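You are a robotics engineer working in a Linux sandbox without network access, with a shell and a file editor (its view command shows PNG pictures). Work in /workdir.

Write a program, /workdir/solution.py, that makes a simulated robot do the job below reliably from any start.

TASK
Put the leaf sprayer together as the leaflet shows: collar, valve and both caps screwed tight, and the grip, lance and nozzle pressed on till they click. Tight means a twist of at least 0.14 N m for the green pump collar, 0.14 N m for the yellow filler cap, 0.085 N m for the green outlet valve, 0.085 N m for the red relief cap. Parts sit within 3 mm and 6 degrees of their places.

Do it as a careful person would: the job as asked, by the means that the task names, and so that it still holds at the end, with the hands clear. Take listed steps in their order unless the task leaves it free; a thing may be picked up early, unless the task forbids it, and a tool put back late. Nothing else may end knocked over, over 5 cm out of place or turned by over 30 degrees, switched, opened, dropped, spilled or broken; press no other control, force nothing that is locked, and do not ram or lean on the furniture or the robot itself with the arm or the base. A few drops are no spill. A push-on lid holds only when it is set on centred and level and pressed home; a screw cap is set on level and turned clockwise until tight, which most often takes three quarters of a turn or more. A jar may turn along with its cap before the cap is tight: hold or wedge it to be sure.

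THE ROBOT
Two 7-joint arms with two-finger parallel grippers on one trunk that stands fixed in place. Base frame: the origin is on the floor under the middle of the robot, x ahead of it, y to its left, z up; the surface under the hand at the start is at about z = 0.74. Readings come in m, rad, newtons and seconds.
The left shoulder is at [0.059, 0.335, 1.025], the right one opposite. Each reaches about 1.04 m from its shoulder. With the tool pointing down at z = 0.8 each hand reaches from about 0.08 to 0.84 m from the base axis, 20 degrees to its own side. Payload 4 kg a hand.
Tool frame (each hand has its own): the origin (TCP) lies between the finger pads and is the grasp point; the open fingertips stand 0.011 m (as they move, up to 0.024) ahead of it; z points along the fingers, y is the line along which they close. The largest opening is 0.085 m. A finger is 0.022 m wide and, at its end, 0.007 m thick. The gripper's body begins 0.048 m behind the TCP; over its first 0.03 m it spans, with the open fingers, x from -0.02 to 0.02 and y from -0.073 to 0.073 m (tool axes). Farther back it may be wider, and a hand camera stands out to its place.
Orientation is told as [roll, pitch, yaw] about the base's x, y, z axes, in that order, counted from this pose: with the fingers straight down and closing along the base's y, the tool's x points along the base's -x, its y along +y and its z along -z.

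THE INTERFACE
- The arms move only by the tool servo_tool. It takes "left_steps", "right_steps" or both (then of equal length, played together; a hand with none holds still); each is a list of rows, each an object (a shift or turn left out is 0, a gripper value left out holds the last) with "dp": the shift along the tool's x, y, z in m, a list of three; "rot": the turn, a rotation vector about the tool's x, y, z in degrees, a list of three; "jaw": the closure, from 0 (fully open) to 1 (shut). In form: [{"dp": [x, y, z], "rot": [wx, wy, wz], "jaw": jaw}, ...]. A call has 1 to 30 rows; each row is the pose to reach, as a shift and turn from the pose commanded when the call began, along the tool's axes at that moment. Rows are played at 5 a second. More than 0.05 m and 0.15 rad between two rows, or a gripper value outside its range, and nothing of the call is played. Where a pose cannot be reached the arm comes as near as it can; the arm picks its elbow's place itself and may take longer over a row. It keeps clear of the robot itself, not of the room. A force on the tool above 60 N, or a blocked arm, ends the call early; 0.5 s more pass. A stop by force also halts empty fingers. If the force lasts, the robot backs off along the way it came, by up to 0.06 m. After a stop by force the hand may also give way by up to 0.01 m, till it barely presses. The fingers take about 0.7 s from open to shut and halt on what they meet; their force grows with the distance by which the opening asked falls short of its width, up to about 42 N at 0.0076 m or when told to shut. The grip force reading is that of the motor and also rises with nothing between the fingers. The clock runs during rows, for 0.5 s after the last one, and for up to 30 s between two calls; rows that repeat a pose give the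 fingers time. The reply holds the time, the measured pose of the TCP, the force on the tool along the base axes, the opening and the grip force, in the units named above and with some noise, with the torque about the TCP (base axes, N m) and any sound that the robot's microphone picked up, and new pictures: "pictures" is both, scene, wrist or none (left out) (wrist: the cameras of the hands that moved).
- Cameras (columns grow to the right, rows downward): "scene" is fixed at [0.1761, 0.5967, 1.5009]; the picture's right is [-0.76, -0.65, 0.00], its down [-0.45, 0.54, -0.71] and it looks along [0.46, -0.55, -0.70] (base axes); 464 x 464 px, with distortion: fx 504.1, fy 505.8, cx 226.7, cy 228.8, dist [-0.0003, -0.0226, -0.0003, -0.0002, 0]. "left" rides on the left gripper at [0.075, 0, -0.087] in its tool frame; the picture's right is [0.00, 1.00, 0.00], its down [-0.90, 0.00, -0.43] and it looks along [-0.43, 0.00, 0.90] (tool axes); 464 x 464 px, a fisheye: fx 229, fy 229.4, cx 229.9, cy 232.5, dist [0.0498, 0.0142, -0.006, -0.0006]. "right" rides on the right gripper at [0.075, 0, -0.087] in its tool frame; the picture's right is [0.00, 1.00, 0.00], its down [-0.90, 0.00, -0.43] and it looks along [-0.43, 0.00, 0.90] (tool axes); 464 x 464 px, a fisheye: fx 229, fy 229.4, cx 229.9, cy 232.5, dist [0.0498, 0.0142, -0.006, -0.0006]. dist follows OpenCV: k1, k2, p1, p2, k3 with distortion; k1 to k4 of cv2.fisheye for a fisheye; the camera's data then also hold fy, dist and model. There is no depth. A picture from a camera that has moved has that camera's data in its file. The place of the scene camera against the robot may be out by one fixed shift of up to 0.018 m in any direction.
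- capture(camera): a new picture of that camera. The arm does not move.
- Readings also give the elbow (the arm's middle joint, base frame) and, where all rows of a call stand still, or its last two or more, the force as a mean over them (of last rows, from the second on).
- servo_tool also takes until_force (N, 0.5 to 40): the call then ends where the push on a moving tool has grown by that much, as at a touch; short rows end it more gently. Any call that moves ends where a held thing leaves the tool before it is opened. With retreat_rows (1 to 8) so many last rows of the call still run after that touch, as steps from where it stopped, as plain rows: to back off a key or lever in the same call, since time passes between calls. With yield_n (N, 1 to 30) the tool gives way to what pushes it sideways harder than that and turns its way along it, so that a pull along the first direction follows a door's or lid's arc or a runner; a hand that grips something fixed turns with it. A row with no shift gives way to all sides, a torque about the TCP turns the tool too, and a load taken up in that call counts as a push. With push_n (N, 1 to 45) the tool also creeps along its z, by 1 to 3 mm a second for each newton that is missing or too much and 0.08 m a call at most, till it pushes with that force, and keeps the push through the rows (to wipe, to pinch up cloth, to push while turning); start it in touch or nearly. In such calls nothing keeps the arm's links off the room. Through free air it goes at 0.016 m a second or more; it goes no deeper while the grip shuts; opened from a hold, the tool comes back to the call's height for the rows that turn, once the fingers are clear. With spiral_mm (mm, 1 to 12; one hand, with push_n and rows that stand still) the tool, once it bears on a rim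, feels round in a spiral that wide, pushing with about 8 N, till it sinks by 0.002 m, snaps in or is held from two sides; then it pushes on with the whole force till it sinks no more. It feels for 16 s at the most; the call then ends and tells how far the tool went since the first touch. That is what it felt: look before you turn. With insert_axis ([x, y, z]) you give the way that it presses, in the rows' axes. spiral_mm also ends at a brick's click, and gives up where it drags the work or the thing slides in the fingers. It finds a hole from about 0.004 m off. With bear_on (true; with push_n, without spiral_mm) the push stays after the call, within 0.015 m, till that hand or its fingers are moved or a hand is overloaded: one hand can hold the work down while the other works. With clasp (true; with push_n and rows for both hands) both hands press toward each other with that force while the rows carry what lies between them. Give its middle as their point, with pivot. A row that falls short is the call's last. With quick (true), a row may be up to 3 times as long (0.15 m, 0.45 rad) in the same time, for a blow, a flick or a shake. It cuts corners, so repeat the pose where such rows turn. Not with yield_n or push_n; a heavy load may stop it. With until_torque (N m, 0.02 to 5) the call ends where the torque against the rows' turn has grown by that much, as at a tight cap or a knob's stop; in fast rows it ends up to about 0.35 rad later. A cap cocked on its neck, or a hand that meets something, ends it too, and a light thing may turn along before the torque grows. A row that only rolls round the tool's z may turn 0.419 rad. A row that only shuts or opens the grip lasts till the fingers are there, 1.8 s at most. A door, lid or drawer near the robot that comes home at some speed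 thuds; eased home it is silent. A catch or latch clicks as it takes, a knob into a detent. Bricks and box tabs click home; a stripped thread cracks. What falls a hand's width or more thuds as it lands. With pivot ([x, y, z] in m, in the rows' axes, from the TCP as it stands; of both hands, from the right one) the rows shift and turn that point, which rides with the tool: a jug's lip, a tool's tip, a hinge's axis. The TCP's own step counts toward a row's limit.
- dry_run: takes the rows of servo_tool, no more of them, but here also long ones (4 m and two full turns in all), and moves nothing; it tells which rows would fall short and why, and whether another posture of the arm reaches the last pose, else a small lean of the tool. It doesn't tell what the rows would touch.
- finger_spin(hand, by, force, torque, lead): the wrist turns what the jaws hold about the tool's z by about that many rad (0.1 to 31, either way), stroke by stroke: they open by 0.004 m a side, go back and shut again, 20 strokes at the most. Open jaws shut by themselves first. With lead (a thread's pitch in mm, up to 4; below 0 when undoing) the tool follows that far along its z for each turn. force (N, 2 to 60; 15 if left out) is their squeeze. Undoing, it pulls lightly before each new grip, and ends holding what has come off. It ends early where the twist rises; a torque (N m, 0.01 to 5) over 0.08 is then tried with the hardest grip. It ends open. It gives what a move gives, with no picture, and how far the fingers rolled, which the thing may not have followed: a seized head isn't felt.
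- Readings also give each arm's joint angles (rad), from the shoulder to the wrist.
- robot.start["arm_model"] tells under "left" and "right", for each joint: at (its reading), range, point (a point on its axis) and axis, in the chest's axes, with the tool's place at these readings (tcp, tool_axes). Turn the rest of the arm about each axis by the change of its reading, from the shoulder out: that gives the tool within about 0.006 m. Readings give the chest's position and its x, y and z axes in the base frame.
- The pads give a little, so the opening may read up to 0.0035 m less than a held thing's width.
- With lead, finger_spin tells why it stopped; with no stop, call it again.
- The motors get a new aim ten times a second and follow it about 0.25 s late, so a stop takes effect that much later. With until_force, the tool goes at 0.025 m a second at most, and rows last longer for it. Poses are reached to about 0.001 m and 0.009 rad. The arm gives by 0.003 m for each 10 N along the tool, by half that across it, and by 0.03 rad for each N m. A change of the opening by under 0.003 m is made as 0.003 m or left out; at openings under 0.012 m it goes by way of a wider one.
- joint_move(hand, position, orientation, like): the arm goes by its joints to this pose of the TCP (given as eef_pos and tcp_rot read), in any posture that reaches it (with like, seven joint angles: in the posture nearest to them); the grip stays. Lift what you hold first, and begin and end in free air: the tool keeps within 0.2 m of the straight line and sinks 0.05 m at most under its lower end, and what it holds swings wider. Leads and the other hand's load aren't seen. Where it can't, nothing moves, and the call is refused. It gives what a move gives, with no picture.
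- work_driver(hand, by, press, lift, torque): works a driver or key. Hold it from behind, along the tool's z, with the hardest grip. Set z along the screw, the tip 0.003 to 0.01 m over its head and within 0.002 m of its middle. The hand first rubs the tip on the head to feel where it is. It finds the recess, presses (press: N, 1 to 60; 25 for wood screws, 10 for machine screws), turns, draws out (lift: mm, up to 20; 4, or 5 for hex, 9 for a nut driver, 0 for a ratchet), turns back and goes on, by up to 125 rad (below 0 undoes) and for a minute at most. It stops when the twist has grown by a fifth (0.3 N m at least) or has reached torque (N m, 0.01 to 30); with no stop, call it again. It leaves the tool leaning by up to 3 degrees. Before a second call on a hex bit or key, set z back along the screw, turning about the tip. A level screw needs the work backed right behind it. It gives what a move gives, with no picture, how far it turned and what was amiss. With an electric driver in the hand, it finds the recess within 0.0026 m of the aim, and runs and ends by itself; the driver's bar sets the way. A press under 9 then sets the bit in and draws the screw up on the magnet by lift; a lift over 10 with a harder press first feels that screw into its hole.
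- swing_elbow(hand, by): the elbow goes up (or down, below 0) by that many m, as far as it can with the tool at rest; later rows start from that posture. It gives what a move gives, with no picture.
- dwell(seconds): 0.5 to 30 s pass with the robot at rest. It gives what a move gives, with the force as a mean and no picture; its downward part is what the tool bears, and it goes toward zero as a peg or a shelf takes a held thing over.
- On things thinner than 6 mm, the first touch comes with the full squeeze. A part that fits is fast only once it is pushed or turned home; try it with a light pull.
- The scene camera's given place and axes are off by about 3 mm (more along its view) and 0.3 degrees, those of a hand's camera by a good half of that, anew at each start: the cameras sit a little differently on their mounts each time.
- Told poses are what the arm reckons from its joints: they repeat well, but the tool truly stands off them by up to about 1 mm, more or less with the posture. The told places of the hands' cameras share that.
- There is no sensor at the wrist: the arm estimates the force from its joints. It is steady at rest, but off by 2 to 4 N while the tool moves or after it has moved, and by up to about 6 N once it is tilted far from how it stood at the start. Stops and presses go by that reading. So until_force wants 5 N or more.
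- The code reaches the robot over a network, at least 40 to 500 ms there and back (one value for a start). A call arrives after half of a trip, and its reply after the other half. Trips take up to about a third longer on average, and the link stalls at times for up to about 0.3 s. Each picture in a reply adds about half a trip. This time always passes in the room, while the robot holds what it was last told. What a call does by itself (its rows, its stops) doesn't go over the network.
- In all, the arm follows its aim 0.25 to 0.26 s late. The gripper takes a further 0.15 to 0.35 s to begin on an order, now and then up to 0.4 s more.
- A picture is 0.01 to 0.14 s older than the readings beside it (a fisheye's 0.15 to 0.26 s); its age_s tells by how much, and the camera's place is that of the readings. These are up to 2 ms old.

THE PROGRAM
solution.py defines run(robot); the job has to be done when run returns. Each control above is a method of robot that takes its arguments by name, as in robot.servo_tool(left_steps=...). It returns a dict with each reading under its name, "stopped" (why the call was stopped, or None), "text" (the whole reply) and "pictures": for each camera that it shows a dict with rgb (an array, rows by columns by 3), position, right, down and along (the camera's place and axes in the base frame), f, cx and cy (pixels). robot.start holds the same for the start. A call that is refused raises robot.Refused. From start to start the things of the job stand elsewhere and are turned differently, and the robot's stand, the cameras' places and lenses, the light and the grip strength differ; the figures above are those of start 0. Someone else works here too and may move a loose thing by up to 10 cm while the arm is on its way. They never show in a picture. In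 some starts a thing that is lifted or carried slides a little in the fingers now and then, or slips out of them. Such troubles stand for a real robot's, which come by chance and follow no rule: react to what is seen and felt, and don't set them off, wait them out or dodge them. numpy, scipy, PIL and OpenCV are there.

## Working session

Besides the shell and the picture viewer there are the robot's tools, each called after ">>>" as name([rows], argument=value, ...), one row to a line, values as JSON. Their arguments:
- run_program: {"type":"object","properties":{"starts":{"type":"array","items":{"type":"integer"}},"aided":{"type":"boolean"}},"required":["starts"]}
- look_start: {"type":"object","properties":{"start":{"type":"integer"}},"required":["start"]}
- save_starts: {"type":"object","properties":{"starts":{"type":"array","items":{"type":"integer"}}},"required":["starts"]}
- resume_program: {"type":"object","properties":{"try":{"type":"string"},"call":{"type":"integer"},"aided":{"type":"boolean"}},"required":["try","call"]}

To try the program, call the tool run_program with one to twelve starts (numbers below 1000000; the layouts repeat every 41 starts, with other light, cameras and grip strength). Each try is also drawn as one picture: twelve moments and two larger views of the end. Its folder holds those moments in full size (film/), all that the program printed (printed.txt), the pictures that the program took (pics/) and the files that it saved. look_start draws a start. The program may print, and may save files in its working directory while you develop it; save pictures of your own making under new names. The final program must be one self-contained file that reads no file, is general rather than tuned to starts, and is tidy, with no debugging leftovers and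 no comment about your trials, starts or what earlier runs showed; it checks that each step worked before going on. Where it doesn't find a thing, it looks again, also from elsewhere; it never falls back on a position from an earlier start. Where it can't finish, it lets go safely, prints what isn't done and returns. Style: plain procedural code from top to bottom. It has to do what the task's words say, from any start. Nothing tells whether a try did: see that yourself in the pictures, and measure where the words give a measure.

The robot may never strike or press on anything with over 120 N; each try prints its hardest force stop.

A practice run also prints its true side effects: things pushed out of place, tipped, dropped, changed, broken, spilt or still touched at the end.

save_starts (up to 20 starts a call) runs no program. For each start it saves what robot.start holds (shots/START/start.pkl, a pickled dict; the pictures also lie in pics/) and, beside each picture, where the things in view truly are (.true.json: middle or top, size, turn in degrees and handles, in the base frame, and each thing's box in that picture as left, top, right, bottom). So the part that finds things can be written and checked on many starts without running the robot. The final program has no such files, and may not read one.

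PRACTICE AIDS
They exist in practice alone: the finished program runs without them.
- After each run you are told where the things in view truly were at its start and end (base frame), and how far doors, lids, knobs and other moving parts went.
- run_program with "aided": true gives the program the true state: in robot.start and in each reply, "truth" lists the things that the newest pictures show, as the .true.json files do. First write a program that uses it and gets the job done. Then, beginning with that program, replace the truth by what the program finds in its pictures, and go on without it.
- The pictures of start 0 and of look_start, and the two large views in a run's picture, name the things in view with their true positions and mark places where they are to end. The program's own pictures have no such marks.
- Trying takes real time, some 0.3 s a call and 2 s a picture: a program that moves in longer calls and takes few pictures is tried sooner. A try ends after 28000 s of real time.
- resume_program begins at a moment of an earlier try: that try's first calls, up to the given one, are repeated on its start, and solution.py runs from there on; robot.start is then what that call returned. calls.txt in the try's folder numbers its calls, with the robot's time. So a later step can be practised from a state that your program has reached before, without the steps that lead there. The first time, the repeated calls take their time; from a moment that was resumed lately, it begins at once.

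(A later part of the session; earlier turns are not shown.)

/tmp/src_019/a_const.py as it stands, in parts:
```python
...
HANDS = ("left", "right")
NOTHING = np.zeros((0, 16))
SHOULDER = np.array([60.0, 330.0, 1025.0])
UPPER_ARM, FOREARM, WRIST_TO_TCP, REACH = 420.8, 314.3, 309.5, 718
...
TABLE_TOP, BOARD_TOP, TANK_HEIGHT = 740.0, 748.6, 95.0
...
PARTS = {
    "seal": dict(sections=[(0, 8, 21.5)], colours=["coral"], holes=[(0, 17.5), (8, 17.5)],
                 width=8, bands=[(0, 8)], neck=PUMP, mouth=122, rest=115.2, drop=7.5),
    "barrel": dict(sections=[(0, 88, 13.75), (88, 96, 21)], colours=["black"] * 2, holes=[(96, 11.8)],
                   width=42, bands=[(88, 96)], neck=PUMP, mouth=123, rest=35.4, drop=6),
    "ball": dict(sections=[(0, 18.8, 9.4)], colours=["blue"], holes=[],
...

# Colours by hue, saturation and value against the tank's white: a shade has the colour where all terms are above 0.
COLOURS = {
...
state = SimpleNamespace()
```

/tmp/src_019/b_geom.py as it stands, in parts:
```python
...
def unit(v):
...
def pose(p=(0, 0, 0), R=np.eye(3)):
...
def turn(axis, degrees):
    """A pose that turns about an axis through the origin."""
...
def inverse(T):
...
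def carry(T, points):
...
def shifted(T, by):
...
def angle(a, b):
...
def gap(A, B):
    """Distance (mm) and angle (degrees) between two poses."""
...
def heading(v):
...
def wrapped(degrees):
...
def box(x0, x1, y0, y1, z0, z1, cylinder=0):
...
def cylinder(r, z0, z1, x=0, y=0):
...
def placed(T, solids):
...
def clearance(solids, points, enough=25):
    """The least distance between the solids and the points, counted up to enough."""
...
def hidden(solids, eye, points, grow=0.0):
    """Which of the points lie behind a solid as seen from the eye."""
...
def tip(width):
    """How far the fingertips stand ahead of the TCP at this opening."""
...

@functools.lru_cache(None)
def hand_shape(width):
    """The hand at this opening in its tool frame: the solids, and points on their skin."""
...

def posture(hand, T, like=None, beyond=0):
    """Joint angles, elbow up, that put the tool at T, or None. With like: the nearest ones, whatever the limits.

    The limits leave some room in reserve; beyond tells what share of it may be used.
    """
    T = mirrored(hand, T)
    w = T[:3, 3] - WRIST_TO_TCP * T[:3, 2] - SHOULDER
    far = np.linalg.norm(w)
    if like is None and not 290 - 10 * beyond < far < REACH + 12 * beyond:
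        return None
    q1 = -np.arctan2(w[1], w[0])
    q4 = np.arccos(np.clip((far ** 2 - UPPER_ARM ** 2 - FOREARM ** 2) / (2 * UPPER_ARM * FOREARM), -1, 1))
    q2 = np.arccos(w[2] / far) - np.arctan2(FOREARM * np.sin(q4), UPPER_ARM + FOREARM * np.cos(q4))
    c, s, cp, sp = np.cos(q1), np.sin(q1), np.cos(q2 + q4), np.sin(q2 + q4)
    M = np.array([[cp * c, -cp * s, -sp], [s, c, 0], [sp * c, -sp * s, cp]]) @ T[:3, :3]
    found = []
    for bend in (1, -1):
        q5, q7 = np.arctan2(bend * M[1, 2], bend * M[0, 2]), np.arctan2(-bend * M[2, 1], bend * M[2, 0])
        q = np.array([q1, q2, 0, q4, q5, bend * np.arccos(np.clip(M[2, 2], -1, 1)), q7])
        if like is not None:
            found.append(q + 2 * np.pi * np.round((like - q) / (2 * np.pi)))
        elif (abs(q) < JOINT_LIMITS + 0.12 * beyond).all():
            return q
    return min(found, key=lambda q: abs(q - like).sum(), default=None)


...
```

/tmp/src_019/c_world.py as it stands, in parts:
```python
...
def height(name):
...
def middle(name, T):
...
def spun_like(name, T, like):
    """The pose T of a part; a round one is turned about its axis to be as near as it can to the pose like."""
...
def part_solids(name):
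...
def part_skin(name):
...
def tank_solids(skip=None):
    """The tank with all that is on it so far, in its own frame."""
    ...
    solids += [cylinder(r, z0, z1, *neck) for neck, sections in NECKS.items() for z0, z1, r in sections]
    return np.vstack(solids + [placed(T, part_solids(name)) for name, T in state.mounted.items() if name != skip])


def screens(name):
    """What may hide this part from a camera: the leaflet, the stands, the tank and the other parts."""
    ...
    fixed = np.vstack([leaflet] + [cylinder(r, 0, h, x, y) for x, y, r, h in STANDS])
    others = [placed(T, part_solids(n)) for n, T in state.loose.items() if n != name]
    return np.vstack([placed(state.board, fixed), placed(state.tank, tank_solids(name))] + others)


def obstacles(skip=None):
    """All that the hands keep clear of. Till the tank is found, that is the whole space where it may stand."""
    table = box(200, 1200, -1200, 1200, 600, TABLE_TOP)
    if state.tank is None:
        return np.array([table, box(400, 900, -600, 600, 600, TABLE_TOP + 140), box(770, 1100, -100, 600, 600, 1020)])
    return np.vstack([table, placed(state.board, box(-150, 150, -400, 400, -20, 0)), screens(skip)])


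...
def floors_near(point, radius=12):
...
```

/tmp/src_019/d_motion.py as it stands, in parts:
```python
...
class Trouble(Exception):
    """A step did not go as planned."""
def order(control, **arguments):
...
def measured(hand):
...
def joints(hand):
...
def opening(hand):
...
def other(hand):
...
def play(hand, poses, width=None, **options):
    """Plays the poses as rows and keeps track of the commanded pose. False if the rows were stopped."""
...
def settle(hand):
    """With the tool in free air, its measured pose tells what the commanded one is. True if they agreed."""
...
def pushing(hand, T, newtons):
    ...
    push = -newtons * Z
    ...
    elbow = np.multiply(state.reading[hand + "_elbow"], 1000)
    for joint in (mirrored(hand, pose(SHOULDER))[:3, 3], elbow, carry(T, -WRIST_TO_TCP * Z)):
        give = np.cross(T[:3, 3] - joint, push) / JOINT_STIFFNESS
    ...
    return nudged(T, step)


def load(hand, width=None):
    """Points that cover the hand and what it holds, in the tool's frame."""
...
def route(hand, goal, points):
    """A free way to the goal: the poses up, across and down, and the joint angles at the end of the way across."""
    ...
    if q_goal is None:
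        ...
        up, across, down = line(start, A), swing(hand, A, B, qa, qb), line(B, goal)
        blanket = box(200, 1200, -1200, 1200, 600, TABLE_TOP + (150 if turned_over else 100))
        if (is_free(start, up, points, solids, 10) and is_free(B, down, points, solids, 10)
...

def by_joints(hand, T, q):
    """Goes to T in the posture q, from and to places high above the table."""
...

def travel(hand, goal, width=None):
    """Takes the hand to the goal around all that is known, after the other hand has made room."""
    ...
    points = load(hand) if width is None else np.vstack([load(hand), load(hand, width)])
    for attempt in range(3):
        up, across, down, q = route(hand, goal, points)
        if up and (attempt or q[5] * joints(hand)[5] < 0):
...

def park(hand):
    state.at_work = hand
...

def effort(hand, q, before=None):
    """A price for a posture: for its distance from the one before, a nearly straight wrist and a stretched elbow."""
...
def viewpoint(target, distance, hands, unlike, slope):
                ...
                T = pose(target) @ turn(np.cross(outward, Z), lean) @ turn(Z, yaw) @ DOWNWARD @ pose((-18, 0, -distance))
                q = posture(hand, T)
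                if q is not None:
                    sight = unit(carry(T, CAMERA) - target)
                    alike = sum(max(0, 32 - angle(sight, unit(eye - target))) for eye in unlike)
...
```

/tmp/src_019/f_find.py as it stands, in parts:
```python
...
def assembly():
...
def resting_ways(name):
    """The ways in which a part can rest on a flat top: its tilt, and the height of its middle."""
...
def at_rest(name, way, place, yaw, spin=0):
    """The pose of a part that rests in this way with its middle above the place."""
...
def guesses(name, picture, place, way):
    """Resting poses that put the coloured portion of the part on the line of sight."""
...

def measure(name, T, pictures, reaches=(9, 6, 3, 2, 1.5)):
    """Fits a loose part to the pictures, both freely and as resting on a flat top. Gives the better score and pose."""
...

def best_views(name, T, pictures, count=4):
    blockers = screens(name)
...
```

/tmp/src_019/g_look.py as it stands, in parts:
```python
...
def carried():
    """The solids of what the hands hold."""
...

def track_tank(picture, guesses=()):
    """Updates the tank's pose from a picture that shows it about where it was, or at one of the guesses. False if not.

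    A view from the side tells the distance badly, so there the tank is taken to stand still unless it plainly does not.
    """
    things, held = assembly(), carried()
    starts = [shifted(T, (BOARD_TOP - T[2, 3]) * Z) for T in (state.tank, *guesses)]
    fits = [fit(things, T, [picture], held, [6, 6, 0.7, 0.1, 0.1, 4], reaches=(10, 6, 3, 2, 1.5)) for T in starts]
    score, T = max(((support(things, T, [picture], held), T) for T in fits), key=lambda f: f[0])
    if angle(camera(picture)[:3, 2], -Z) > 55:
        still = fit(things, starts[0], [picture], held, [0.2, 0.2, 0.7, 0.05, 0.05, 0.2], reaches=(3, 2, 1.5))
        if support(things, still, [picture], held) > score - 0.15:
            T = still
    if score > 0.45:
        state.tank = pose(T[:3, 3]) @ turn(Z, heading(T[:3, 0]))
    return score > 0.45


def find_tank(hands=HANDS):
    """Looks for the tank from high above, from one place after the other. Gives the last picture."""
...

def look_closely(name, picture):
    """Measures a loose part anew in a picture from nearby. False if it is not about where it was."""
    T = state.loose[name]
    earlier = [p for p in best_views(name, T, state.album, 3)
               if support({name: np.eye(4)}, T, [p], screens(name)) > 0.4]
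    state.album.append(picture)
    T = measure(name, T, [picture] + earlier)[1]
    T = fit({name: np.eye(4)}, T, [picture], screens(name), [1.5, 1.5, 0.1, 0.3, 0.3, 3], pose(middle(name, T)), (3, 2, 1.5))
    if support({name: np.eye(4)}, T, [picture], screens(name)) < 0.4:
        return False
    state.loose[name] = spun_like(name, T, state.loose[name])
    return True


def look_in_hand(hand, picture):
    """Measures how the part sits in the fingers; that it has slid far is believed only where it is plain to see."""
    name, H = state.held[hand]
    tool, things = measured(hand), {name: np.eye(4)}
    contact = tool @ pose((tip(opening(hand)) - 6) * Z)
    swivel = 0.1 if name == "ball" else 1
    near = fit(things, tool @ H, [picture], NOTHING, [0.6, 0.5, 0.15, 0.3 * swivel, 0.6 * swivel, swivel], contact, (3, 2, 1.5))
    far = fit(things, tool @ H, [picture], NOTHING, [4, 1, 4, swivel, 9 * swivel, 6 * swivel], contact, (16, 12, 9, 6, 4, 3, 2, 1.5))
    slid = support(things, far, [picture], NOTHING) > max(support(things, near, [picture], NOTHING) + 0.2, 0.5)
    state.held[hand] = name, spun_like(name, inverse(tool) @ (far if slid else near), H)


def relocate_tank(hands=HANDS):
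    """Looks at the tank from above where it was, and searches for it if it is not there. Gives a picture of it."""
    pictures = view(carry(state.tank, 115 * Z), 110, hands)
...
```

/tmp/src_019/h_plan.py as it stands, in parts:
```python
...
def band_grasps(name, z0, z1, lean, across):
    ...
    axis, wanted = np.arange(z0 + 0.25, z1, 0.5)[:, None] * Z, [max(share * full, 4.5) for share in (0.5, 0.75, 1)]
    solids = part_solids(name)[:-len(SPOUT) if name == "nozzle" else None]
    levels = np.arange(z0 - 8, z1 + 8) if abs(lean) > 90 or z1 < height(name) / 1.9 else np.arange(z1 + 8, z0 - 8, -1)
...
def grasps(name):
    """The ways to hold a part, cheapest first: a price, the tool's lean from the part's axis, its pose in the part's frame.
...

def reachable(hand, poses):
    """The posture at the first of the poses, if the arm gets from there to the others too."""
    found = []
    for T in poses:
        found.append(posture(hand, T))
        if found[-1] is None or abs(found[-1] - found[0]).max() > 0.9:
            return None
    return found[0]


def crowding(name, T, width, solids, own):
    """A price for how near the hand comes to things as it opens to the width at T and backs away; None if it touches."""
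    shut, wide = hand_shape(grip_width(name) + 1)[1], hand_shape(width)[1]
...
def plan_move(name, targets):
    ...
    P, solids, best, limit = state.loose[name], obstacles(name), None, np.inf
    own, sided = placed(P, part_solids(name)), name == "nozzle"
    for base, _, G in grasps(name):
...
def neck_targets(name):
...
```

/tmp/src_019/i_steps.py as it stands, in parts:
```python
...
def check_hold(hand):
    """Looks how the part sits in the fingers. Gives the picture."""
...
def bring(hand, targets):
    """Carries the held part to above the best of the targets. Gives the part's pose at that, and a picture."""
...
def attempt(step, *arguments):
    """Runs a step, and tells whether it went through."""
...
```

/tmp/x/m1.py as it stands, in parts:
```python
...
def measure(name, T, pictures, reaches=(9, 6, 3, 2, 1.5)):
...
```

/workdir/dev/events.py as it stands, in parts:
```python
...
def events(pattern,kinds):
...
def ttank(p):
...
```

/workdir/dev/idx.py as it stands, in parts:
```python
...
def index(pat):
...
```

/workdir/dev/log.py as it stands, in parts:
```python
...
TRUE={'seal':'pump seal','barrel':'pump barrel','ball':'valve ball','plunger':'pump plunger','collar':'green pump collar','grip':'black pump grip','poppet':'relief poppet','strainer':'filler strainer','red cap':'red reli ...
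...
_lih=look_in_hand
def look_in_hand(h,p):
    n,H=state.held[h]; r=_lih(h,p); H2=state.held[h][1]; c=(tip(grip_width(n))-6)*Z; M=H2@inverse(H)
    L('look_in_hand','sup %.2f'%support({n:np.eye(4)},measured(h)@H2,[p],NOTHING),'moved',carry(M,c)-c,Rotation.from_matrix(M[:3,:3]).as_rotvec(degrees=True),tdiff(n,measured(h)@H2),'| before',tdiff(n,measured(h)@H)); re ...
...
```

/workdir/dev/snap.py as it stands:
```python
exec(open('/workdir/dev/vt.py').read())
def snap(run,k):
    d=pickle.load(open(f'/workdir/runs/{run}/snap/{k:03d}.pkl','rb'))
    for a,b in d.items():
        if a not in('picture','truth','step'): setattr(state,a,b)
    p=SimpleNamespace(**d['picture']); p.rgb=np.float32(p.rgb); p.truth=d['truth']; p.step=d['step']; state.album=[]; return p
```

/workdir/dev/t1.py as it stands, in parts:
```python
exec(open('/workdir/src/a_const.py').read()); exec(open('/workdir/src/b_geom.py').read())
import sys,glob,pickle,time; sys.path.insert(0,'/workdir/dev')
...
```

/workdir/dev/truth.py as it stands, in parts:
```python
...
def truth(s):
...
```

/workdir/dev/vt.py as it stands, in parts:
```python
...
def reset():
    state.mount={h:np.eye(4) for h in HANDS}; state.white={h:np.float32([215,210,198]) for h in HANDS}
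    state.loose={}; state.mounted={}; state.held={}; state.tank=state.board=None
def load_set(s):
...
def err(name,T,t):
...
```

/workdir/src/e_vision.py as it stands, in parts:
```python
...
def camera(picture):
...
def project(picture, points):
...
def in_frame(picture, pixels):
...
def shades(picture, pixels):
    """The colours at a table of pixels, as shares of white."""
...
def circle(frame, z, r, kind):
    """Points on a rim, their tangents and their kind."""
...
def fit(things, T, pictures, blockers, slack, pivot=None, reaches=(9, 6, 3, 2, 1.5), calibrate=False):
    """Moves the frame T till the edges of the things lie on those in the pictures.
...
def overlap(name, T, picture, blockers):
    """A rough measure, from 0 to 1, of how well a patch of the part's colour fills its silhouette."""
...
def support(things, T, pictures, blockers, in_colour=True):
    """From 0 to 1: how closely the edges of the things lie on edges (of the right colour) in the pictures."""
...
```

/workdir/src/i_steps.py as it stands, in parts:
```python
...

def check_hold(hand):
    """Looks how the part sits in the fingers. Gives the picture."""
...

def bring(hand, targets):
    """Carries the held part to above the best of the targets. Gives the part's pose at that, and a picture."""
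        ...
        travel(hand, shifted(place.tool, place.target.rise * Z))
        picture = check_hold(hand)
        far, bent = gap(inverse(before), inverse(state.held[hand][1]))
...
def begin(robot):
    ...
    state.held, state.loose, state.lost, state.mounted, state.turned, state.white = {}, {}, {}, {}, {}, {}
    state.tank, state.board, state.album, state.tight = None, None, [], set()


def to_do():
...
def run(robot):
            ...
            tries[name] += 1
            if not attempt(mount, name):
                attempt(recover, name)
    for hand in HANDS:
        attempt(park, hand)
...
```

View /tmp/m.png

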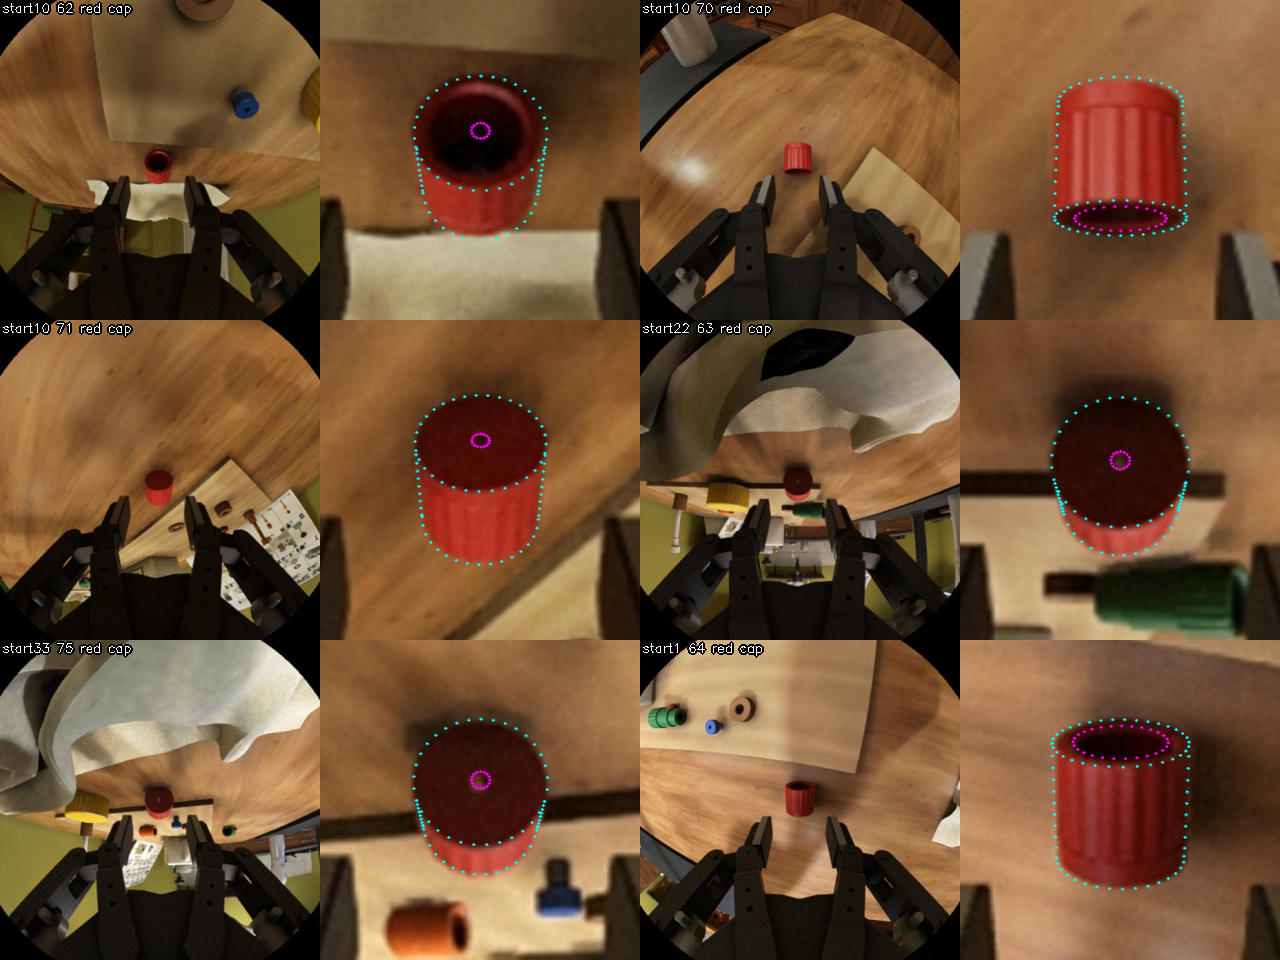

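```bash
cd /workdir; cat > /tmp/x/flip2.py <<'EOF'
exec(open('/workdir/dev/events.py').read())
import os; os.environ['P']='0.94 0.8 0.5 0'; exec(open('/tmp/x/m1.py').read())
for p in events('019*',['look_closely']):
    n=p.step; t=p.truth.get(TRUE[n])
    if not t or n not in('red cap','yellow cap','collar'): continue
    T=state.loose[n]
    if abs(T[2,2])>0.9 and (n!='red cap' and p.run not in('start0','start1')): continue
    views=[p]+state.album
    a,A=measure(n,T,[p]+best_views(n,T,state.album,3))
    out=[]
    bore,R=PARTS[n]['holes'][0][1],PARTS[n]['sections'][0][2]
    for q in views:
        eye=camera(q)[:3,3]
        for z,sg in((0,-1),(height(n),1)):
            c=carry(A,z*Z); facing=sg*A[:3,2]@unit(eye-c); far=np.linalg.norm(eye-c)
            if facing<0.25 or far>330: continue
            rings=[carry(A,circle(np.eye(4),z,r,'')[0]) for r in(0.6*bore,(bore+R)/2)]
            allp=np.vstack(rings)
            if not in_frame(q,project(q,allp)).all() or hidden(np.vstack([q.hands,screens(n)]),eye,allp).mean()>0.2: continue
            i,o=[np.median(shades(q,project(q,r)[None]).max(2)) for r in rings]
            out.append('%s(%.1f %d) %.2f'%('OPEN' if z==0 else 'top',facing,far,i/o))
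    print(p.run,p.k,n,'tilt %.0f'%angle(A[:3,2],Z),' | '.join(out[:7]))
EOF
python /tmp/x/flip2.py
```

```text
start0 31 collar tilt 0 top(0.9 153) 0.94 | top(0.7 311) 0.98 | top(0.8 299) 1.00 | top(1.0 225) 1.02 | top(0.9 294) 0.99 | top(0.9 246) 1.01
start0 58 red cap tilt 0 top(0.9 159) 0.92 | top(1.0 261) 1.02 | top(0.9 284) 1.04
start0 83 yellow cap tilt 0 top(0.9 154) 0.95 | top(1.0 268) 1.04 | top(0.8 166) 1.01
start1 34 collar tilt 0 top(0.9 155) 0.96 | top(0.8 287) 0.99 | top(0.7 298) 1.02
start1 64 red cap tilt 92 OPEN(0.4 158) 0.44
start1 66 red cap tilt 92 OPEN(0.3 161) 0.50 | OPEN(0.4 159) 0.41
start1 93 yellow cap tilt 0 top(0.9 155) 0.97
start10 59 red cap tilt 90 top(0.9 159) 1.02
start10 62 red cap tilt 90 top(0.9 162) 0.27
start10 68 red cap tilt 180 OPEN(0.3 166) 0.50 | OPEN(1.0 255) 0.38
start10 70 red cap tilt 90 OPEN(0.3 166) 0.60
start10 71 red cap tilt 90 top(0.7 164) 1.04 | OPEN(0.3 166) 0.59
start12 78 red cap tilt 0 top(0.9 154) 1.04
start18 60 red cap tilt 0 top(0.9 156) 0.98 | top(0.7 316) 1.02 | top(0.8 317) 1.03 | top(0.9 312) 1.04 | top(0.9 293) 1.02
start19 60 red cap tilt 0 top(0.9 158) 0.99 | top(0.9 303) 1.02 | top(0.9 304) 1.03 | top(0.8 318) 0.99
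start22 63 red cap tilt 90 top(0.9 157) 1.02
start29 65 red cap tilt 24 top(0.9 155) 0.97
start33 75 red cap tilt 90 top(0.9 162) 0.99
start6 59 red cap tilt 0 top(0.9 160) 0.92 | top(0.8 328) 1.01 | top(1.0 274) 1.03 | top(0.5 316) 1.02
start7 68 red cap tilt 0 top(0.9 158) 0.96 | top(1.0 282) 1.01
start9 62 red cap tilt 94 OPEN(0.4 159) 0.35
```

```bash
cd /workdir; python - <<'EOF'
import re
s=open('src/f_find.py').read()
a=s.index('def measure(name'); b=s.index('def best_views')
new='''def end_for_end(name, T, pictures):
    """Whether a cap lies the other way round than T has it: its open end is dark in the middle, its top is not."""
    bore, radius, vote = PARTS[name]["holes"][0][1], PARTS[name]["sections"][0][2], 0
    for picture in pictures:
        eye = camera(picture)[:3, 3]
        for z, side in ((0, -1), (height(name), 1)):
            rings = [circle(T, z, r, "")[0] for r in (0.6 * bore, (bore + radius) / 2)]
            toward = eye - carry(T, z * Z)
            facing = side * T[:3, 2] @ unit(toward)
            covered = hidden(np.vstack([picture.hands, screens(name)]), eye, rings[1]).mean()
            if facing > 0.25 and covered < 0.2 and in_frame(picture, project(picture, rings[1])).all():
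                inner, outer = (np.median(shades(picture, project(picture, ring)[None]).max(2)) for ring in rings)
                vote += side * np.clip(0.77 - inner / (outer + 1e-3), -0.25, 0.25) * facing / (toward @ toward)
    return vote > 0


def fit_resting(name, T, pictures, reaches):
    """Fits a part that rests on a flat top, beginning with the resting pose that is nearest to T."""
    centre, yaw, swivel = middle(name, T), heading(T[:3, 2]), 0.1 if name == "ball" else 10
    way = min(resting_ways(name), key=lambda w: abs(w[0] - angle(T[:3, 2], Z)))
    place = np.r_[centre[:2], min(floors_near(centre, 5), key=lambda z: abs(z + way[1] - centre[2]))]
    T = at_rest(name, way, place, yaw, heading(at_rest(name, way, place, yaw)[:3, :3].T @ T[:3, 0]))
    slack = [5, 5, 0.1, swivel if 0 < way[0] < 180 else 0.1, 0.1, swivel]
    return fit({name: np.eye(4)}, T, pictures, screens(name), slack, pose(middle(name, T)) @ turn(Z, yaw), reaches)


def measure(name, T, pictures):
    """Fits a loose part to the pictures, both freely and as resting on a flat top. Gives the best score and pose."""
    things, blockers, swivel = {name: np.eye(4)}, screens(name), 0.1 if name == "ball" else 10
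    free = fit(things, T, pictures, blockers, [8, 8, 2, swivel, swivel, 2 * swivel], pose(middle(name, T)))
    length = 10 + height(name) / 2 * np.hypot(*free[:2, 2]) + PARTS[name]["sections"][0][2]
    on_an_edge = len(set(floors_near(middle(name, free), length))) > 1
    fits = [(0.94 if on_an_edge else 0.8, free)]
    for U in (fit_resting(name, free, pictures, (5, 3, 2, 1.5)), fit_resting(name, T, pictures, (9, 6, 3, 2, 1.5))):
        fits.append((1 if clearance(floors(), carry(U, part_skin(name))) > -2 else 0.7, U))
    scores = [[trust * support(things, U, pictures, blockers, in_colour) for in_colour in (True, False)] for trust, U in fits]
    best = np.argmax(np.sum(scores, 1))
    T = fits[best][1]
    if name == "seal" and T[2, 2] < 0 or name == "red cap" and end_for_end(name, T, pictures):
        T = T @ pose(height(name) * Z) @ turn(X, 180)
    return scores[best][0], T


'''
s=s[:a]+new+s[b:]
open('src/f_find.py','w').write(s)
s=open('src/c_world.py').read()
s=s.replace('''def obstacles(skip=None):
    """All that the hands keep clear of. Till the tank is found, that is the whole space where it may stand."""
    table = box(200, 1200, -1200, 1200, 600, TABLE_TOP)
    if state.tank is None:
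        return np.array([table, box(400, 900, -600, 600, 600, TABLE_TOP + 140), box(770, 1100, -100, 600, 600, 1020)])
    return np.vstack([table, placed(state.board, box(-150, 150, -400, 400, -20, 0)), screens(skip)])
''','''def slab(top):
    """A solid that covers the whole table up to this height."""
    return box(200, 1200, -1200, 1200, 600, top)


def floors():
    return np.vstack([slab(TABLE_TOP), placed(state.board, box(-150, 150, -400, 400, -20, 0))])


def obstacles(skip=None):
    """All that the hands keep clear of. Till the tank is found, that is the whole space where it may stand."""
    if state.tank is None:
        return np.array([slab(TABLE_TOP), box(400, 900, -600, 600, 600, TABLE_TOP + 140), box(770, 1100, -100, 600, 600, 1020)])
    return np.vstack([floors(), screens(skip)])
''')
open('src/c_world.py','w').write(s)
s=open('src/d_motion.py').read()
s=s.replace("blanket = box(200, 1200, -1200, 1200, 600, TABLE_TOP + (150 if turned_over else 100))","blanket = slab(TABLE_TOP + (150 if turned_over else 100))")
open('src/d_motion.py','w').write(s)
EOF
grep -n "measure(" src/*.py | grep -v measured
cat > /tmp/x/neg.py <<'EOF'
exec(open('/workdir/dev/events.py').read())
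rng=np.random.default_rng(0); rows=[]
for p in events(sys.argv[1],['look_closely']):
    n=p.step; t=p.truth.get(TRUE[n])
    if not t: continue
    T0=state.loose[n]; e0=err(n,T0,t)[0]
    if np.linalg.norm(e0)>12: continue
    al=list(state.album); th={n:np.eye(4)}
    for d in (0,12,22,50):
        a=rng.uniform(0,6.3); state.album=list(al) if not d else []; T=shifted(T0,d*np.array([np.cos(a),np.sin(a),0]))
        earlier=[q for q in best_views(n,T,state.album,3) if support(th,T,[q],screens(n))>0.4]
        T=measure(n,T,[p]+earlier)[1]
        T=fit(th,T,[p],screens(n),[1.5,1.5,.1,.3,.3,3],pose(middle(n,T)),(3,2,1.5))
        e,tl,tt=err(n,T,t)
        rows.append((p.run,p.k,n,d,np.linalg.norm(e),abs(tl-tt)*(n!='ball'),support(th,T,[p],screens(n)),support(th,T,[p],screens(n),False),overlap(n,T,p,screens(n))))
pickle.dump(rows,open('/tmp/x/neg%s.pkl'%sys.argv[2],'wb'))
EOF
python /tmp/x/neg.py '019_start[0-9]' a & python /tmp/x/neg.py '019_start[0-9][0-9]' b; wait
python - <<'EOF'
import pickle,numpy as np
r=pickle.load(open('/tmp/x/nega.pkl','rb'))+pickle.load(open('/tmp/x/negb.pkl','rb'))
good=[x for x in r if x[4]<4.5 and x[5]<8]; bad=[x for x in r if x[4]>7 or x[5]>14]
print(len(good),len(bad))
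for x in sorted(good,key=lambda x:x[6]+x[7])[:12]: print('good',*x[:4],*['%.2f'%v for v in x[4:]])
for x in sorted(bad,key=lambda x:-x[6]-x[7])[:40]: print('bad',*x[:4],*['%.2f'%v for v in x[4:]])
g=np.array([x[6:] for x in good]); b=np.array([x[6:] for x in bad])
print(np.percentile(g,[1,5,20,50],axis=0).round(2)); print(np.percentile(b,[50,80,90,97],axis=0).round(2))
EOF
```

```text
src/f_find.py:123:def measure(name, T, pictures):
src/f_find.py:173:                yield measure(name, T, best_views(name, T, pictures))
src/g_look.py:112:    T = measure(name, T, [picture] + earlier)[1]
398 399
good start10 53 poppet 12 3.25 0.01 0.35 0.37 0.51
good start10 59 red cap 12 0.75 0.01 0.38 0.41 0.79
good start10 59 red cap 0 0.77 0.01 0.38 0.42 0.79
good start9 20 barrel 0 1.22 0.03 0.44 0.43 0.66
good start10 20 barrel 0 3.44 0.58 0.43 0.44 0.70
good start22 63 red cap 0 0.32 0.01 0.46 0.49 0.88
good start22 63 red cap 22 0.35 0.01 0.46 0.49 0.88
good start22 63 red cap 12 0.34 0.01 0.46 0.49 0.88
good start19 54 poppet 0 0.73 0.02 0.49 0.48 0.95
good start33 26 plunger 12 4.16 0.12 0.47 0.52 0.46
good start9 53 poppet 0 0.76 0.01 0.49 0.52 0.67
good start33 75 red cap 12 1.39 0.02 0.50 0.51 0.94
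bad start6 17 seal 22 9.64 0.04 0.72 0.65 0.82
bad start12 17 seal 22 9.70 0.04 0.65 0.58 0.76
bad start9 17 seal 22 9.56 0.04 0.62 0.56 0.75
bad start0 109 valve 22 12.74 15.62 0.58 0.57 0.86
bad start29 116 valve 12 10.96 1.84 0.53 0.58 0.65
bad start22 134 nozzle 22 12.89 36.56 0.57 0.54 0.61
bad start7 117 valve 50 18.19 0.11 0.47 0.50 0.50
bad start6 26 plunger 22 15.97 6.53 0.38 0.50 0.09
bad start12 74 strainer 12 10.85 0.03 0.38 0.46 0.25
bad start29 121 valve 22 13.51 17.00 0.37 0.46 0.43
bad start12 136 dip tube 22 17.76 1.42 0.38 0.41 0.42
bad start29 138 lance 12 10.04 0.03 0.30 0.42 0.34
bad start29 62 strainer 22 17.23 0.11 0.32 0.36 0.43
bad start22 129 lance 12 9.36 0.04 0.28 0.39 0.35
bad start7 114 dip tube 12 12.29 0.04 0.32 0.34 0.33
bad start12 142 valve 50 66.84 1.00 0.28 0.38 -0.05
bad start12 74 strainer 22 22.63 0.04 0.31 0.33 0.29
bad start0 26 plunger 22 14.73 0.04 0.30 0.33 -0.01
bad start22 129 lance 22 21.42 0.04 0.28 0.35 0.14
bad start29 111 dip tube 22 18.37 0.01 0.27 0.35 0.25
bad start22 109 valve 22 22.69 0.02 0.28 0.34 0.22
bad start33 120 dip tube 22 24.27 5.13 0.29 0.33 0.26
bad start33 26 plunger 22 14.87 0.01 0.29 0.32 0.14
bad start1 29 plunger 22 17.05 0.03 0.27 0.33 -0.02
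bad start10 126 valve 22 23.02 0.00 0.27 0.33 0.20
bad start9 62 red cap 50 52.35 16.28 0.18 0.42 0.00
bad start29 65 red cap 22 17.45 0.42 0.27 0.33 0.27
bad start9 26 plunger 12 8.43 0.02 0.28 0.31 0.17
bad start6 130 nozzle 22 19.39 0.00 0.26 0.33 0.12
bad start19 57 strainer 22 7.71 0.10 0.23 0.34 0.08
bad start0 58 red cap 22 12.96 7.08 0.26 0.31 0.26
bad start9 26 plunger 22 19.31 0.01 0.25 0.31 -0.09
bad start1 23 barrel 22 21.93 0.08 0.26 0.30 0.29
bad start7 114 dip tube 22 16.82 0.04 0.24 0.30 0.27
bad start12 26 plunger 22 18.61 0.07 0.24 0.30 -0.03
bad start9 20 barrel 22 13.21 8.46 0.26 0.28 0.33
bad start29 27 plunger 22 17.09 7.07 0.25 0.28 0.13
bad start10 26 plunger 50 61.02 0.01 0.25 0.27 0.00
bad start10 59 red cap 50 45.23 7.58 0.25 0.27 0.30
bad start0 102 dip tube 22 29.75 0.05 0.25 0.27 0.22
[[0.44 0.44 0.41]
 [0.51 0.54 0.52]
 [0.62 0.63 0.81]
 [0.74 0.72 0.9 ]]
[[0.11 0.18 0.  ]
 [0.17 0.26 0.08]
 [0.23 0.31 0.16]
 [0.32 0.41 0.34]]
```

```bash
cd /workdir; python - <<'EOF'
s=open('src/g_look.py').read()
a=s.index('def look_closely'); b=s.index('def relocate_tank')
new='''def look_closely(name, picture):
    """Measures a loose part anew in a picture from nearby. False if it is not about where it was."""
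    T, things, blockers = state.loose[name], {name: np.eye(4)}, screens(name)
    earlier = [p for p in best_views(name, T, state.album, 3) if support(things, T, [p], blockers) > 0.4]
    state.album.append(picture)
    T = measure(name, T, [picture] + earlier)[1]
    T = fit(things, T, [picture], blockers, [1.5, 1.5, 0.1, 0.3, 0.3, 3], pose(middle(name, T)), (3, 2, 1.5))
    if support(things, T, [picture], blockers) + overlap(name, T, picture, blockers) / 2 < 0.58:
        return False
    state.loose[name] = spun_like(name, T, state.loose[name])
    return True


def look_in_hand(hand, picture, margin):
    """Measures how the part sits in the fingers. That it has slid far has to fit the picture better by the margin."""
    name, H = state.held[hand]
    tool, things, swivel = measured(hand), {name: np.eye(4)}, 0.1 if name == "ball" else 1
    level = unit(np.cross(tool[:3, 1], Z))
    contact = pose(carry(tool, (tip(opening(hand)) - 6) * Z), np.c_[level, tool[:3, 1], np.cross(level, tool[:3, 1])])
    near = fit(things, tool @ H, [picture], NOTHING, [0.3, 0.5, 1, 0.3 * swivel, 0.3 * swivel, swivel], contact, (3, 2, 1.5))
    far = fit(things, tool @ H, [picture], NOTHING, [3, 1, 4, swivel, 9 * swivel, 3 * swivel], contact,
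              (16, 12, 9, 6, 4, 3, 2, 1.5))
    away = unit(middle(name, near) - camera(picture)[:3, 3])
    scores = [max(support(things, shifted(T, by * away), [picture], NOTHING, False) for by in (0, 2)) for T in (near, far)]
    state.held[hand] = name, spun_like(name, inverse(tool) @ (far if scores[1] > scores[0] + margin else near), H)


'''
s=s[:a]+new+s[b:]
a=s.index('def track_tank'); b=s.index('def find_tank')
new='''def track_tank(picture, guesses=()):
    """Updates the tank's pose from a picture that shows it about where it was, or at one of the guesses. False if not.

    A view from the side tells the distance badly, so it serves only to check that the tank has stood still.
    """
    things, held = assembly(), carried()
    starts = [shifted(T, (BOARD_TOP - T[2, 3]) * Z) for T in (state.tank, *guesses)]
    fits = [fit(things, T, [picture], held, [6, 6, 0.7, 0.1, 0.1, 4], reaches=(10, 6, 3, 2, 1.5)) for T in starts]
    score, T = max(((support(things, T, [picture], held), T) for T in fits), key=lambda f: f[0])
    if angle(camera(picture)[:3, 2], -Z) > 55:
        T = fit(things, starts[0], [picture], held, [0.2, 0.2, 0.7, 0.05, 0.05, 0.2], reaches=(3, 2, 1.5))
        if support(things, T, [picture], held) < score - 0.15:
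            return False
    if score > 0.45:
        state.tank = pose(T[:3, 3]) @ turn(Z, heading(T[:3, 0]))
    return score > 0.45


'''
print(s[a:b])
open('src/g_look.py','w').write(s)
EOF
grep -h "track_tank" runs/019*/log.txt | awk '{print $3,$5}' | sort | uniq -c | sort -k3 -n | head -30
cat > /tmp/x/side.py <<'EOF'
exec(open('/workdir/dev/events.py').read())
for p in events('019*',['track_tank']):
    if state.tank is None or angle(camera(p)[:3,2],-Z)<=50: continue
    K=ttank(p)
    if K is None: continue
    things,held=assembly(),carried(); S=shifted(state.tank,(BOARD_TOP-state.tank[2,3])*Z)
    F=fit(things,S,[p],held,[6,6,.7,.1,.1,4],reaches=(10,6,3,2,1.5)); St=fit(things,S,[p],held,[.2,.2,.7,.05,.05,.2],reaches=(3,2,1.5))
    e=lambda T:'%s %.1f'%((T[:3,3]-K[:3,3])[:2],wrapped(heading(T[:3,0])-heading(K[:3,0])))
    print(p.run,p.k,p.step,'cam %.0f'%angle(camera(p)[:3,2],-Z),'still %.2f/%.2f'%(support(things,St,[p],held),support(things,St,[p],held,False)),e(St),'free %.2f/%.2f'%(support(things,F,[p],held),support(things,F,[p],held,False)),e(F))
EOF
python /tmp/x/side.py
```

```text
def track_tank(picture, guesses=()):
    """Updates the tank's pose from a picture that shows it about where it was, or at one of the guesses. False if not.

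    A view from the side tells the distance badly, so there the tank is taken to stand still unless it plainly does not.
    """
    things, held = assembly(), carried()
    starts = [shifted(T, (BOARD_TOP - T[2, 3]) * Z) for T in (state.tank, *guesses)]
    fits = [fit(things, T, [picture], held, [6, 6, 0.7, 0.1, 0.1, 4], reaches=(10, 6, 3, 2, 1.5)) for T in starts]
    score, T = max(((support(things, T, [picture], held), T) for T in fits), key=lambda f: f[0])
    if angle(camera(picture)[:3, 2], -Z) > 55:
        still = fit(things, starts[0], [picture], held, [0.2, 0.2, 0.7, 0.05, 0.05, 0.2], reaches=(3, 2, 1.5))
        if support(things, still, [picture], held) > score - 0.15:
            T = still
    if score > 0.45:
        state.tank = pose(T[:3, 3]) @ turn(Z, heading(T[:3, 0]))
    return score > 0.45



     27 False 0.00
      3 True 0.13
     17 True 0.14
     11 True 0.15
      1 False 0.16
     20 True 0.16
     14 True 0.17
     31 True 0.18
     25 True 0.19
     34 True 0.20
     16 True 0.21
     11 True 0.22
      1 False 0.23
     17 True 0.23
      7 True 0.24
      1 False 0.25
      9 True 0.25
      6 True 0.26
      1 False 0.27
     10 True 0.27
      9 True 0.28
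      2 True 0.29
      2 True 0.30
      3 True 0.31
      3 True 0.32
      8 True 0.33
      3 True 0.34
      4 True 0.35
      9 True 0.36
      3 True 0.37
start0 112 valve cam 55 still 0.65/0.66 [-0.2 -1. ] -0.7 free 0.67/0.69 [ 0.6 -1. ] 0.3
start0 113 valve cam 55 still 0.73/0.73 [-0.4 -1.9] 0.3 free 0.75/0.75 [-0.7 -1. ] -0.0
start1 67 red cap cam 115 still 0.55/0.59 [-0.6 -0.2] 0.4 free 0.56/0.61 [-0.2  0. ] 0.9
start1 68 red cap cam 116 still 0.71/0.76 [ 1.4 -0.1] 0.5 free 0.71/0.77 [1.2 0.1] 0.9
start10 127 valve cam 65 still 0.60/0.60 [-0.7  0.4] -0.2 free 0.71/0.69 [-1.5  1. ] 0.1
start10 128 valve cam 65 still 0.68/0.70 [-1.6 -0.3] -0.1 free 0.71/0.73 [-2.2  1.6] 0.3
start12 62 grip cam 59 still 0.85/0.81 [0.4 0.6] -0.7 free 0.85/0.82 [0.5 1. ] -0.6
start12 63 grip cam 59 still 0.87/0.84 [-0.4  0.7] -0.8 free 0.88/0.85 [-0.1  0.7] -0.8
start12 64 grip cam 59 still 0.86/0.82 [-0.2  0.8] -0.7 free 0.86/0.83 [-0.   0.9] -0.6
start12 143 valve cam 64 still 0.64/0.71 [0.1 0.7] -0.2 free 0.67/0.74 [0.1 3.5] 0.1
start12 144 valve cam 64 still 0.20/0.29 [  0.3 -12.6] -3.2 free 0.66/0.73 [-0.5 -0.8] -0.3
start18 145 nozzle cam 55 still 0.65/0.76 [-0.4  1.5] -0.3 free 0.64/0.76 [-0.5  0.5] -0.3
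start19 22 barrel cam 81 still 0.78/0.78 [ 0.  -0.4] -0.3 free 0.79/0.79 [-0.  -0.5] -0.4
start19 23 barrel cam 82 still 0.63/0.66 [1.  0.5] -0.3 free 0.66/0.69 [0.1 0.1] 0.4
start22 25 barrel cam 115 still 0.84/0.82 [-0.2  0.4] -0.1 free 0.85/0.83 [-0.4  1.5] -0.2
start22 26 barrel cam 116 still 0.54/0.68 [-0.2  0.4] -0.0 free 0.54/0.67 [-0.6 -1.7] -0.3
start22 110 valve cam 65 still 0.41/0.49 [-1.2  0.5] 0.0 free 0.67/0.74 [-0.4  1.6] -0.5
start22 111 valve cam 64 still 0.68/0.70 [-0.5  1.6] -0.2 free 0.70/0.71 [-0.2  0.8] 0.2
start29 124 valve cam 54 still 0.78/0.80 [-0.   0.1] -0.3 free 0.76/0.78 [1.7 0.2] 1.3
start29 125 valve cam 54 still 0.76/0.79 [-0.8 -0.7] 0.1 free 0.76/0.79 [-0.7  0.1] 0.0
start29 144 nozzle cam 59 still 0.74/0.82 [0.3 0.3] 0.1 free 0.73/0.82 [ 0.2 -0.1] 0.0
start33 147 nozzle cam 54 still 0.47/0.70 [-0.4 -0.3] 0.4 free 0.45/0.69 [1.6 2.9] -4.4
start7 146 nozzle cam 94 still 0.69/0.72 [0.4 0.3] 0.5 free 0.70/0.74 [0.8 0.6] 0.4
start9 21 barrel cam 81 still 0.89/0.87 [ 0.8 -0.4] -0.2 free 0.90/0.87 [ 0.9 -0.8] -0.0
start9 22 barrel cam 81 still 0.64/0.69 [-0.1 -1.4] -0.2 free 0.70/0.75 [ 0.7 -0.4] -0.4
```

```bash
cd /workdir; python - <<'EOF'
def sub(f,a,b,n=1):
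    s=open(f).read(); assert s.count(a)>=1,(f,a); assert n==0 or s.count(a)==n,(f,a,s.count(a)); open(f,'w').write(s.replace(a,b))
sub('src/g_look.py','''    A view from the side tells the distance badly, so there the tank is taken to stand still unless it plainly does not.
''','''    A view from the side tells the distance badly, so it serves only to check that the tank has stood still.
''')
sub('src/g_look.py','''    if angle(camera(picture)[:3, 2], -Z) > 55:
        still = fit(things, starts[0], [picture], held, [0.2, 0.2, 0.7, 0.05, 0.05, 0.2], reaches=(3, 2, 1.5))
        if support(things, still, [picture], held) > score - 0.15:
            T = still
''','''    if angle(camera(picture)[:3, 2], -Z) > 45 and not guesses:
        T = fit(things, starts[0], [picture], held, [0.2, 0.2, 0.7, 0.05, 0.05, 0.2], reaches=(3, 2, 1.5))
        if support(things, T, [picture], held) < score - 0.15:
            return False
''')
# keep-out and shunned places
sub('src/b_geom.py','''def posture(hand, T, like=None, beyond=0):''','''def wrist(T):
    return T[:3, 3] - WRIST_TO_TCP * T[:3, 2]


def posture(hand, T, like=None, beyond=0):''')
sub('src/b_geom.py','''    w = T[:3, 3] - WRIST_TO_TCP * T[:3, 2] - SHOULDER
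    far = np.linalg.norm(w)
    if like is None and not 290 - 10 * beyond < far < REACH + 12 * beyond:
        return None
''','''    w = wrist(T) - SHOULDER
    far, from_other_shoulder = np.linalg.norm(w), np.hypot(w[0], w[1] + 2 * SHOULDER[1])
    if like is None and not (290 - 10 * beyond < far < REACH + 12 * beyond and from_other_shoulder > 195 - 15 * beyond):
        return None
''')
sub('src/d_motion.py',"    w = T[:3, 3] - WRIST_TO_TCP * T[:3, 2] - SHOULDER\n","    w = wrist(T) - SHOULDER\n")
sub('src/d_motion.py',"carry(T, -WRIST_TO_TCP * Z)):","wrist(T)):")
s=open('src/d_motion.py').read()
a=s.index('def travel('); b=s.index('def park(')
s=s[:a]+'''def drive(hand, goal, width, by_rows):
    """Follows a free way to the goal. True if the hand is there then."""
    points = load(hand) if width is None else np.vstack([load(hand), load(hand, width)])
    up, across, down, q = route(hand, goal, points)
    if up and not (by_rows and q[5] * joints(hand)[5] > 0):
        arrived = play(hand, up)
        if arrived:
            by_joints(hand, across[-1], q)
            arrived = play(hand, down + [goal], width)
    else:
        way = up + across + down
        way = [T for before, T in zip([state.aim[hand]] + way, way) if max(gap(before, T)) > 0.01]
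        arrived = play(hand, way + [goal], width)
    there = settle(hand)
    if not arrived:
        raise Trouble("the %s hand was stopped on its way" % hand)
    return there


def travel(hand, goal, width=None):
    """Takes the hand to the goal after the other hand has made room. A goal that it does not get to is shunned after that."""
    if state.at_work == other(hand):
        park(other(hand))
    state.at_work = hand
    state.shunned[hand].append(wrist(goal))
    if not any(drive(hand, goal, width, by_rows) for by_rows in (True, False, False)):
        raise Trouble("the %s hand does not get to its place" % hand)
    state.shunned[hand].pop()
    if abs(joints(hand)[2]) > 0.9 and joints(hand)[1] > 0.45:
        order("swing_elbow", hand=hand, by=0.3)
        settle(hand)


'''+s[b:]
s=s.replace('''def effort(hand''','''def reachable(hand, poses):
    """The posture at the first of the poses, if the arm gets from there to the others too."""
    found = []
    for T in poses:
        found.append(posture(hand, T))
        shunned = any(np.linalg.norm(wrist(T) - place) < 35 for place in state.shunned[hand])
        if shunned or found[-1] is None or abs(found[-1] - found[0]).max() > 0.9:
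            return None
    return found[0]


def effort(hand''').replace("                q = posture(hand, T)\n                if q is not None:\n                    sight","                q = reachable(hand, [T])\n                if q is not None:\n                    sight")
open('src/d_motion.py','w').write(s)
s=open('src/h_plan.py').read()
a=s.index('def reachable('); b=s.index('def crowding(')
open('src/h_plan.py','w').write(s[:a]+s[b:])
sub('src/i_steps.py','''    state.tank, state.board, state.album, state.tight = None, None, [], set()
''','''    state.tank, state.board, state.album, state.tight = None, None, [], set()
    state.shunned = {hand: [] for hand in HANDS}
''')
sub('src/i_steps.py','''            if not attempt(mount, name):
                attempt(recover, name)
''','''            if attempt(mount, name):
                state.shunned = {hand: [] for hand in HANDS}
            else:
                attempt(recover, name)
''')
# margins in the hand
sub('src/i_steps.py','def check_hold(hand):','def check_hold(hand, margin):')
sub('src/i_steps.py','look_in_hand(hand, picture)','look_in_hand(hand, picture, margin)')
sub('src/i_steps.py','def bring(hand, targets):','def bring(hand, targets, margin=0.16):')
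sub('src/i_steps.py','picture = check_hold(hand)','picture = check_hold(hand, margin)')
sub('src/i_steps.py','''    for attempt in range(3):
        if not track_tank(bring(hand, neck_targets(name))[1]):''','''    for margin in (0.16, 0.08, 0.04):
        if not track_tank(bring(hand, neck_targets(name), margin)[1]):''')
# the valve's button
sub('src/c_world.py','''@functools.lru_cache(None)
def part_skin''','''def part_hull(name):
    """The solids of a part that a hand keeps clear of. The valve's button may point any way."""
    return np.vstack([part_solids(name), cylinder(*BUTTON) if name == "valve" else NOTHING])


@functools.lru_cache(None)
def part_skin''')
sub('src/c_world.py','placed(T, part_solids(name)) for name, T in state.mounted','placed(T, part_hull(name)) for name, T in state.mounted')
sub('src/c_world.py','others = [placed(T, part_solids(n))','others = [placed(T, part_hull(n))')
sub('src/h_plan.py','solids = part_solids(name)[:-len','solids = part_hull(name)[:-len')
sub('src/h_plan.py','own, sided = placed(P, part_solids(name))','own, sided = placed(P, part_hull(name))')
sub('src/a_const.py','''# Colours by hue''','''# The valve's button: how far it stands out from the axis, from z, to z.
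BUTTON = 20, 32, 44

# Colours by hue''')
sub('dev/log.py','''def look_in_hand(h,p):
    n,H=state.held[h]; r=_lih(h,p);''','''def look_in_hand(h,p,m):
    n,H=state.held[h]; r=_lih(h,p,m);''')
sub('dev/sim.py','def look_in_hand(h,p)','def look_in_hand(h,p,m)')
EOF
sed -i 's/    state.loose={}; state.mounted={}/    state.shunned={h:[] for h in HANDS}; state.loose={}; state.mounted={}/' dev/vt.py
python - <<'EOF'
exec(open('/workdir/dev/events.py').read())
print([(round(p,1),l,round(float(G[2,3]),1)) for p,l,G in grasps('valve')][:60], len(grasps('valve')))
EOF
(python dev/sim.py 0 1 2 3 4 5 6 7 8 9 10 11 12 13 14 15 16 17 18 19 20 > /tmp/x/sa.txt 2>&1 &  python dev/sim.py 21 22 23 24 25 26 27 28 29 30 31 32 33 34 35 36 37 38 39 40 > /tmp/x/sb.txt 2>&1; wait); cat /tmp/x/sa.txt /tmp/x/sb.txt | grep -v "put together" | paste - - | cut -c1-260
```

```text
[(np.float64(1.0), 0, 72.3), (np.float64(1.5), 8, 72.0), (np.float64(1.5), -8, 72.0), (np.float64(2.2), 16, 72.3), (np.float64(2.2), -16, 72.3), (np.float64(2.5), 0, 76.3), (np.float64(3.0), 8, 76.0), (np.float64(3.0), -8, 76.0), (np.float64(3.3), 16, 75.3), (np.float64(3.3), -16, 75.3), (np.float64(3.8), 45, 72.2), (np.float64(3.8), -45, 72.2), (np.float64(3.8), 24, 74.2), (np.float64(3.8), -24, 74.2), (np.float64(4.4), 34, 73.1), (np.float64(4.4), 34, 74.1), (np.float64(4.4), -34, 73.1), (np.float64(4.4), -34, 74.1), (np.float64(4.5), 56, 69.6), (np.float64(4.5), -56, 69.6), (np.float64(4.6), 34, 76.1), (np.float64(4.6), -34, 76.1), (np.float64(4.7), 56, 68.6), (np.float64(4.7), -56, 68.6), (np.float64(5.1), 45, 71.2), (np.float64(5.1), 45, 73.2), (np.float64(5.1), -45, 71.2), (np.float64(5.1), -45, 73.2), (np.float64(5.3), 45, 76.2), (np.float64(5.3), -45, 76.2), (np.float64(5.4), 68, 66.1), (np.float64(5.4), 68, 66.1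), (np.float64(5.4), -68, 66.1), (np.float64(5.4), -68, 66.1), (np.float64(5.4), 34, 72.1), (np.float64(5.4), -34, 72.1), (np.float64(5.8), 56, 69.6), (np.float64(5.8), 56, 71.6), (np.float64(5.8), -56, 69.6), (np.float64(5.8), -56, 71.6), (np.float64(6.0), 80, 62.2), (np.float64(6.0), -80, 62.2), (np.float64(6.0), 56, 73.6), (np.float64(6.0), -56, 73.6), (np.float64(6.2), 80, 62.2), (np.float64(6.2), 80, 61.2), (np.float64(6.2), -80, 62.2), (np.float64(6.2), -80, 61.2), (np.float64(6.6), 68, 69.1), (np.float64(6.6), 68, 69.1), (np.float64(6.6), -68, 69.1), (np.float64(6.6), -68, 69.1), (np.float64(6.8), 68, 68.1), (np.float64(6.8), -68, 68.1), (np.float64(6.8), 90, 59.0), (np.float64(6.8), 90, 59.0), (np.float64(6.8), 90, 59.0), (np.float64(6.8), -90, 59.0), (np.float64(6.8), -90, 59.0), (np.float64(6.8), -90, 59.0)] 76
Still running in the background as job /tmp/bash_jobs.1000/f5611db023b7 (pid 6553).
```

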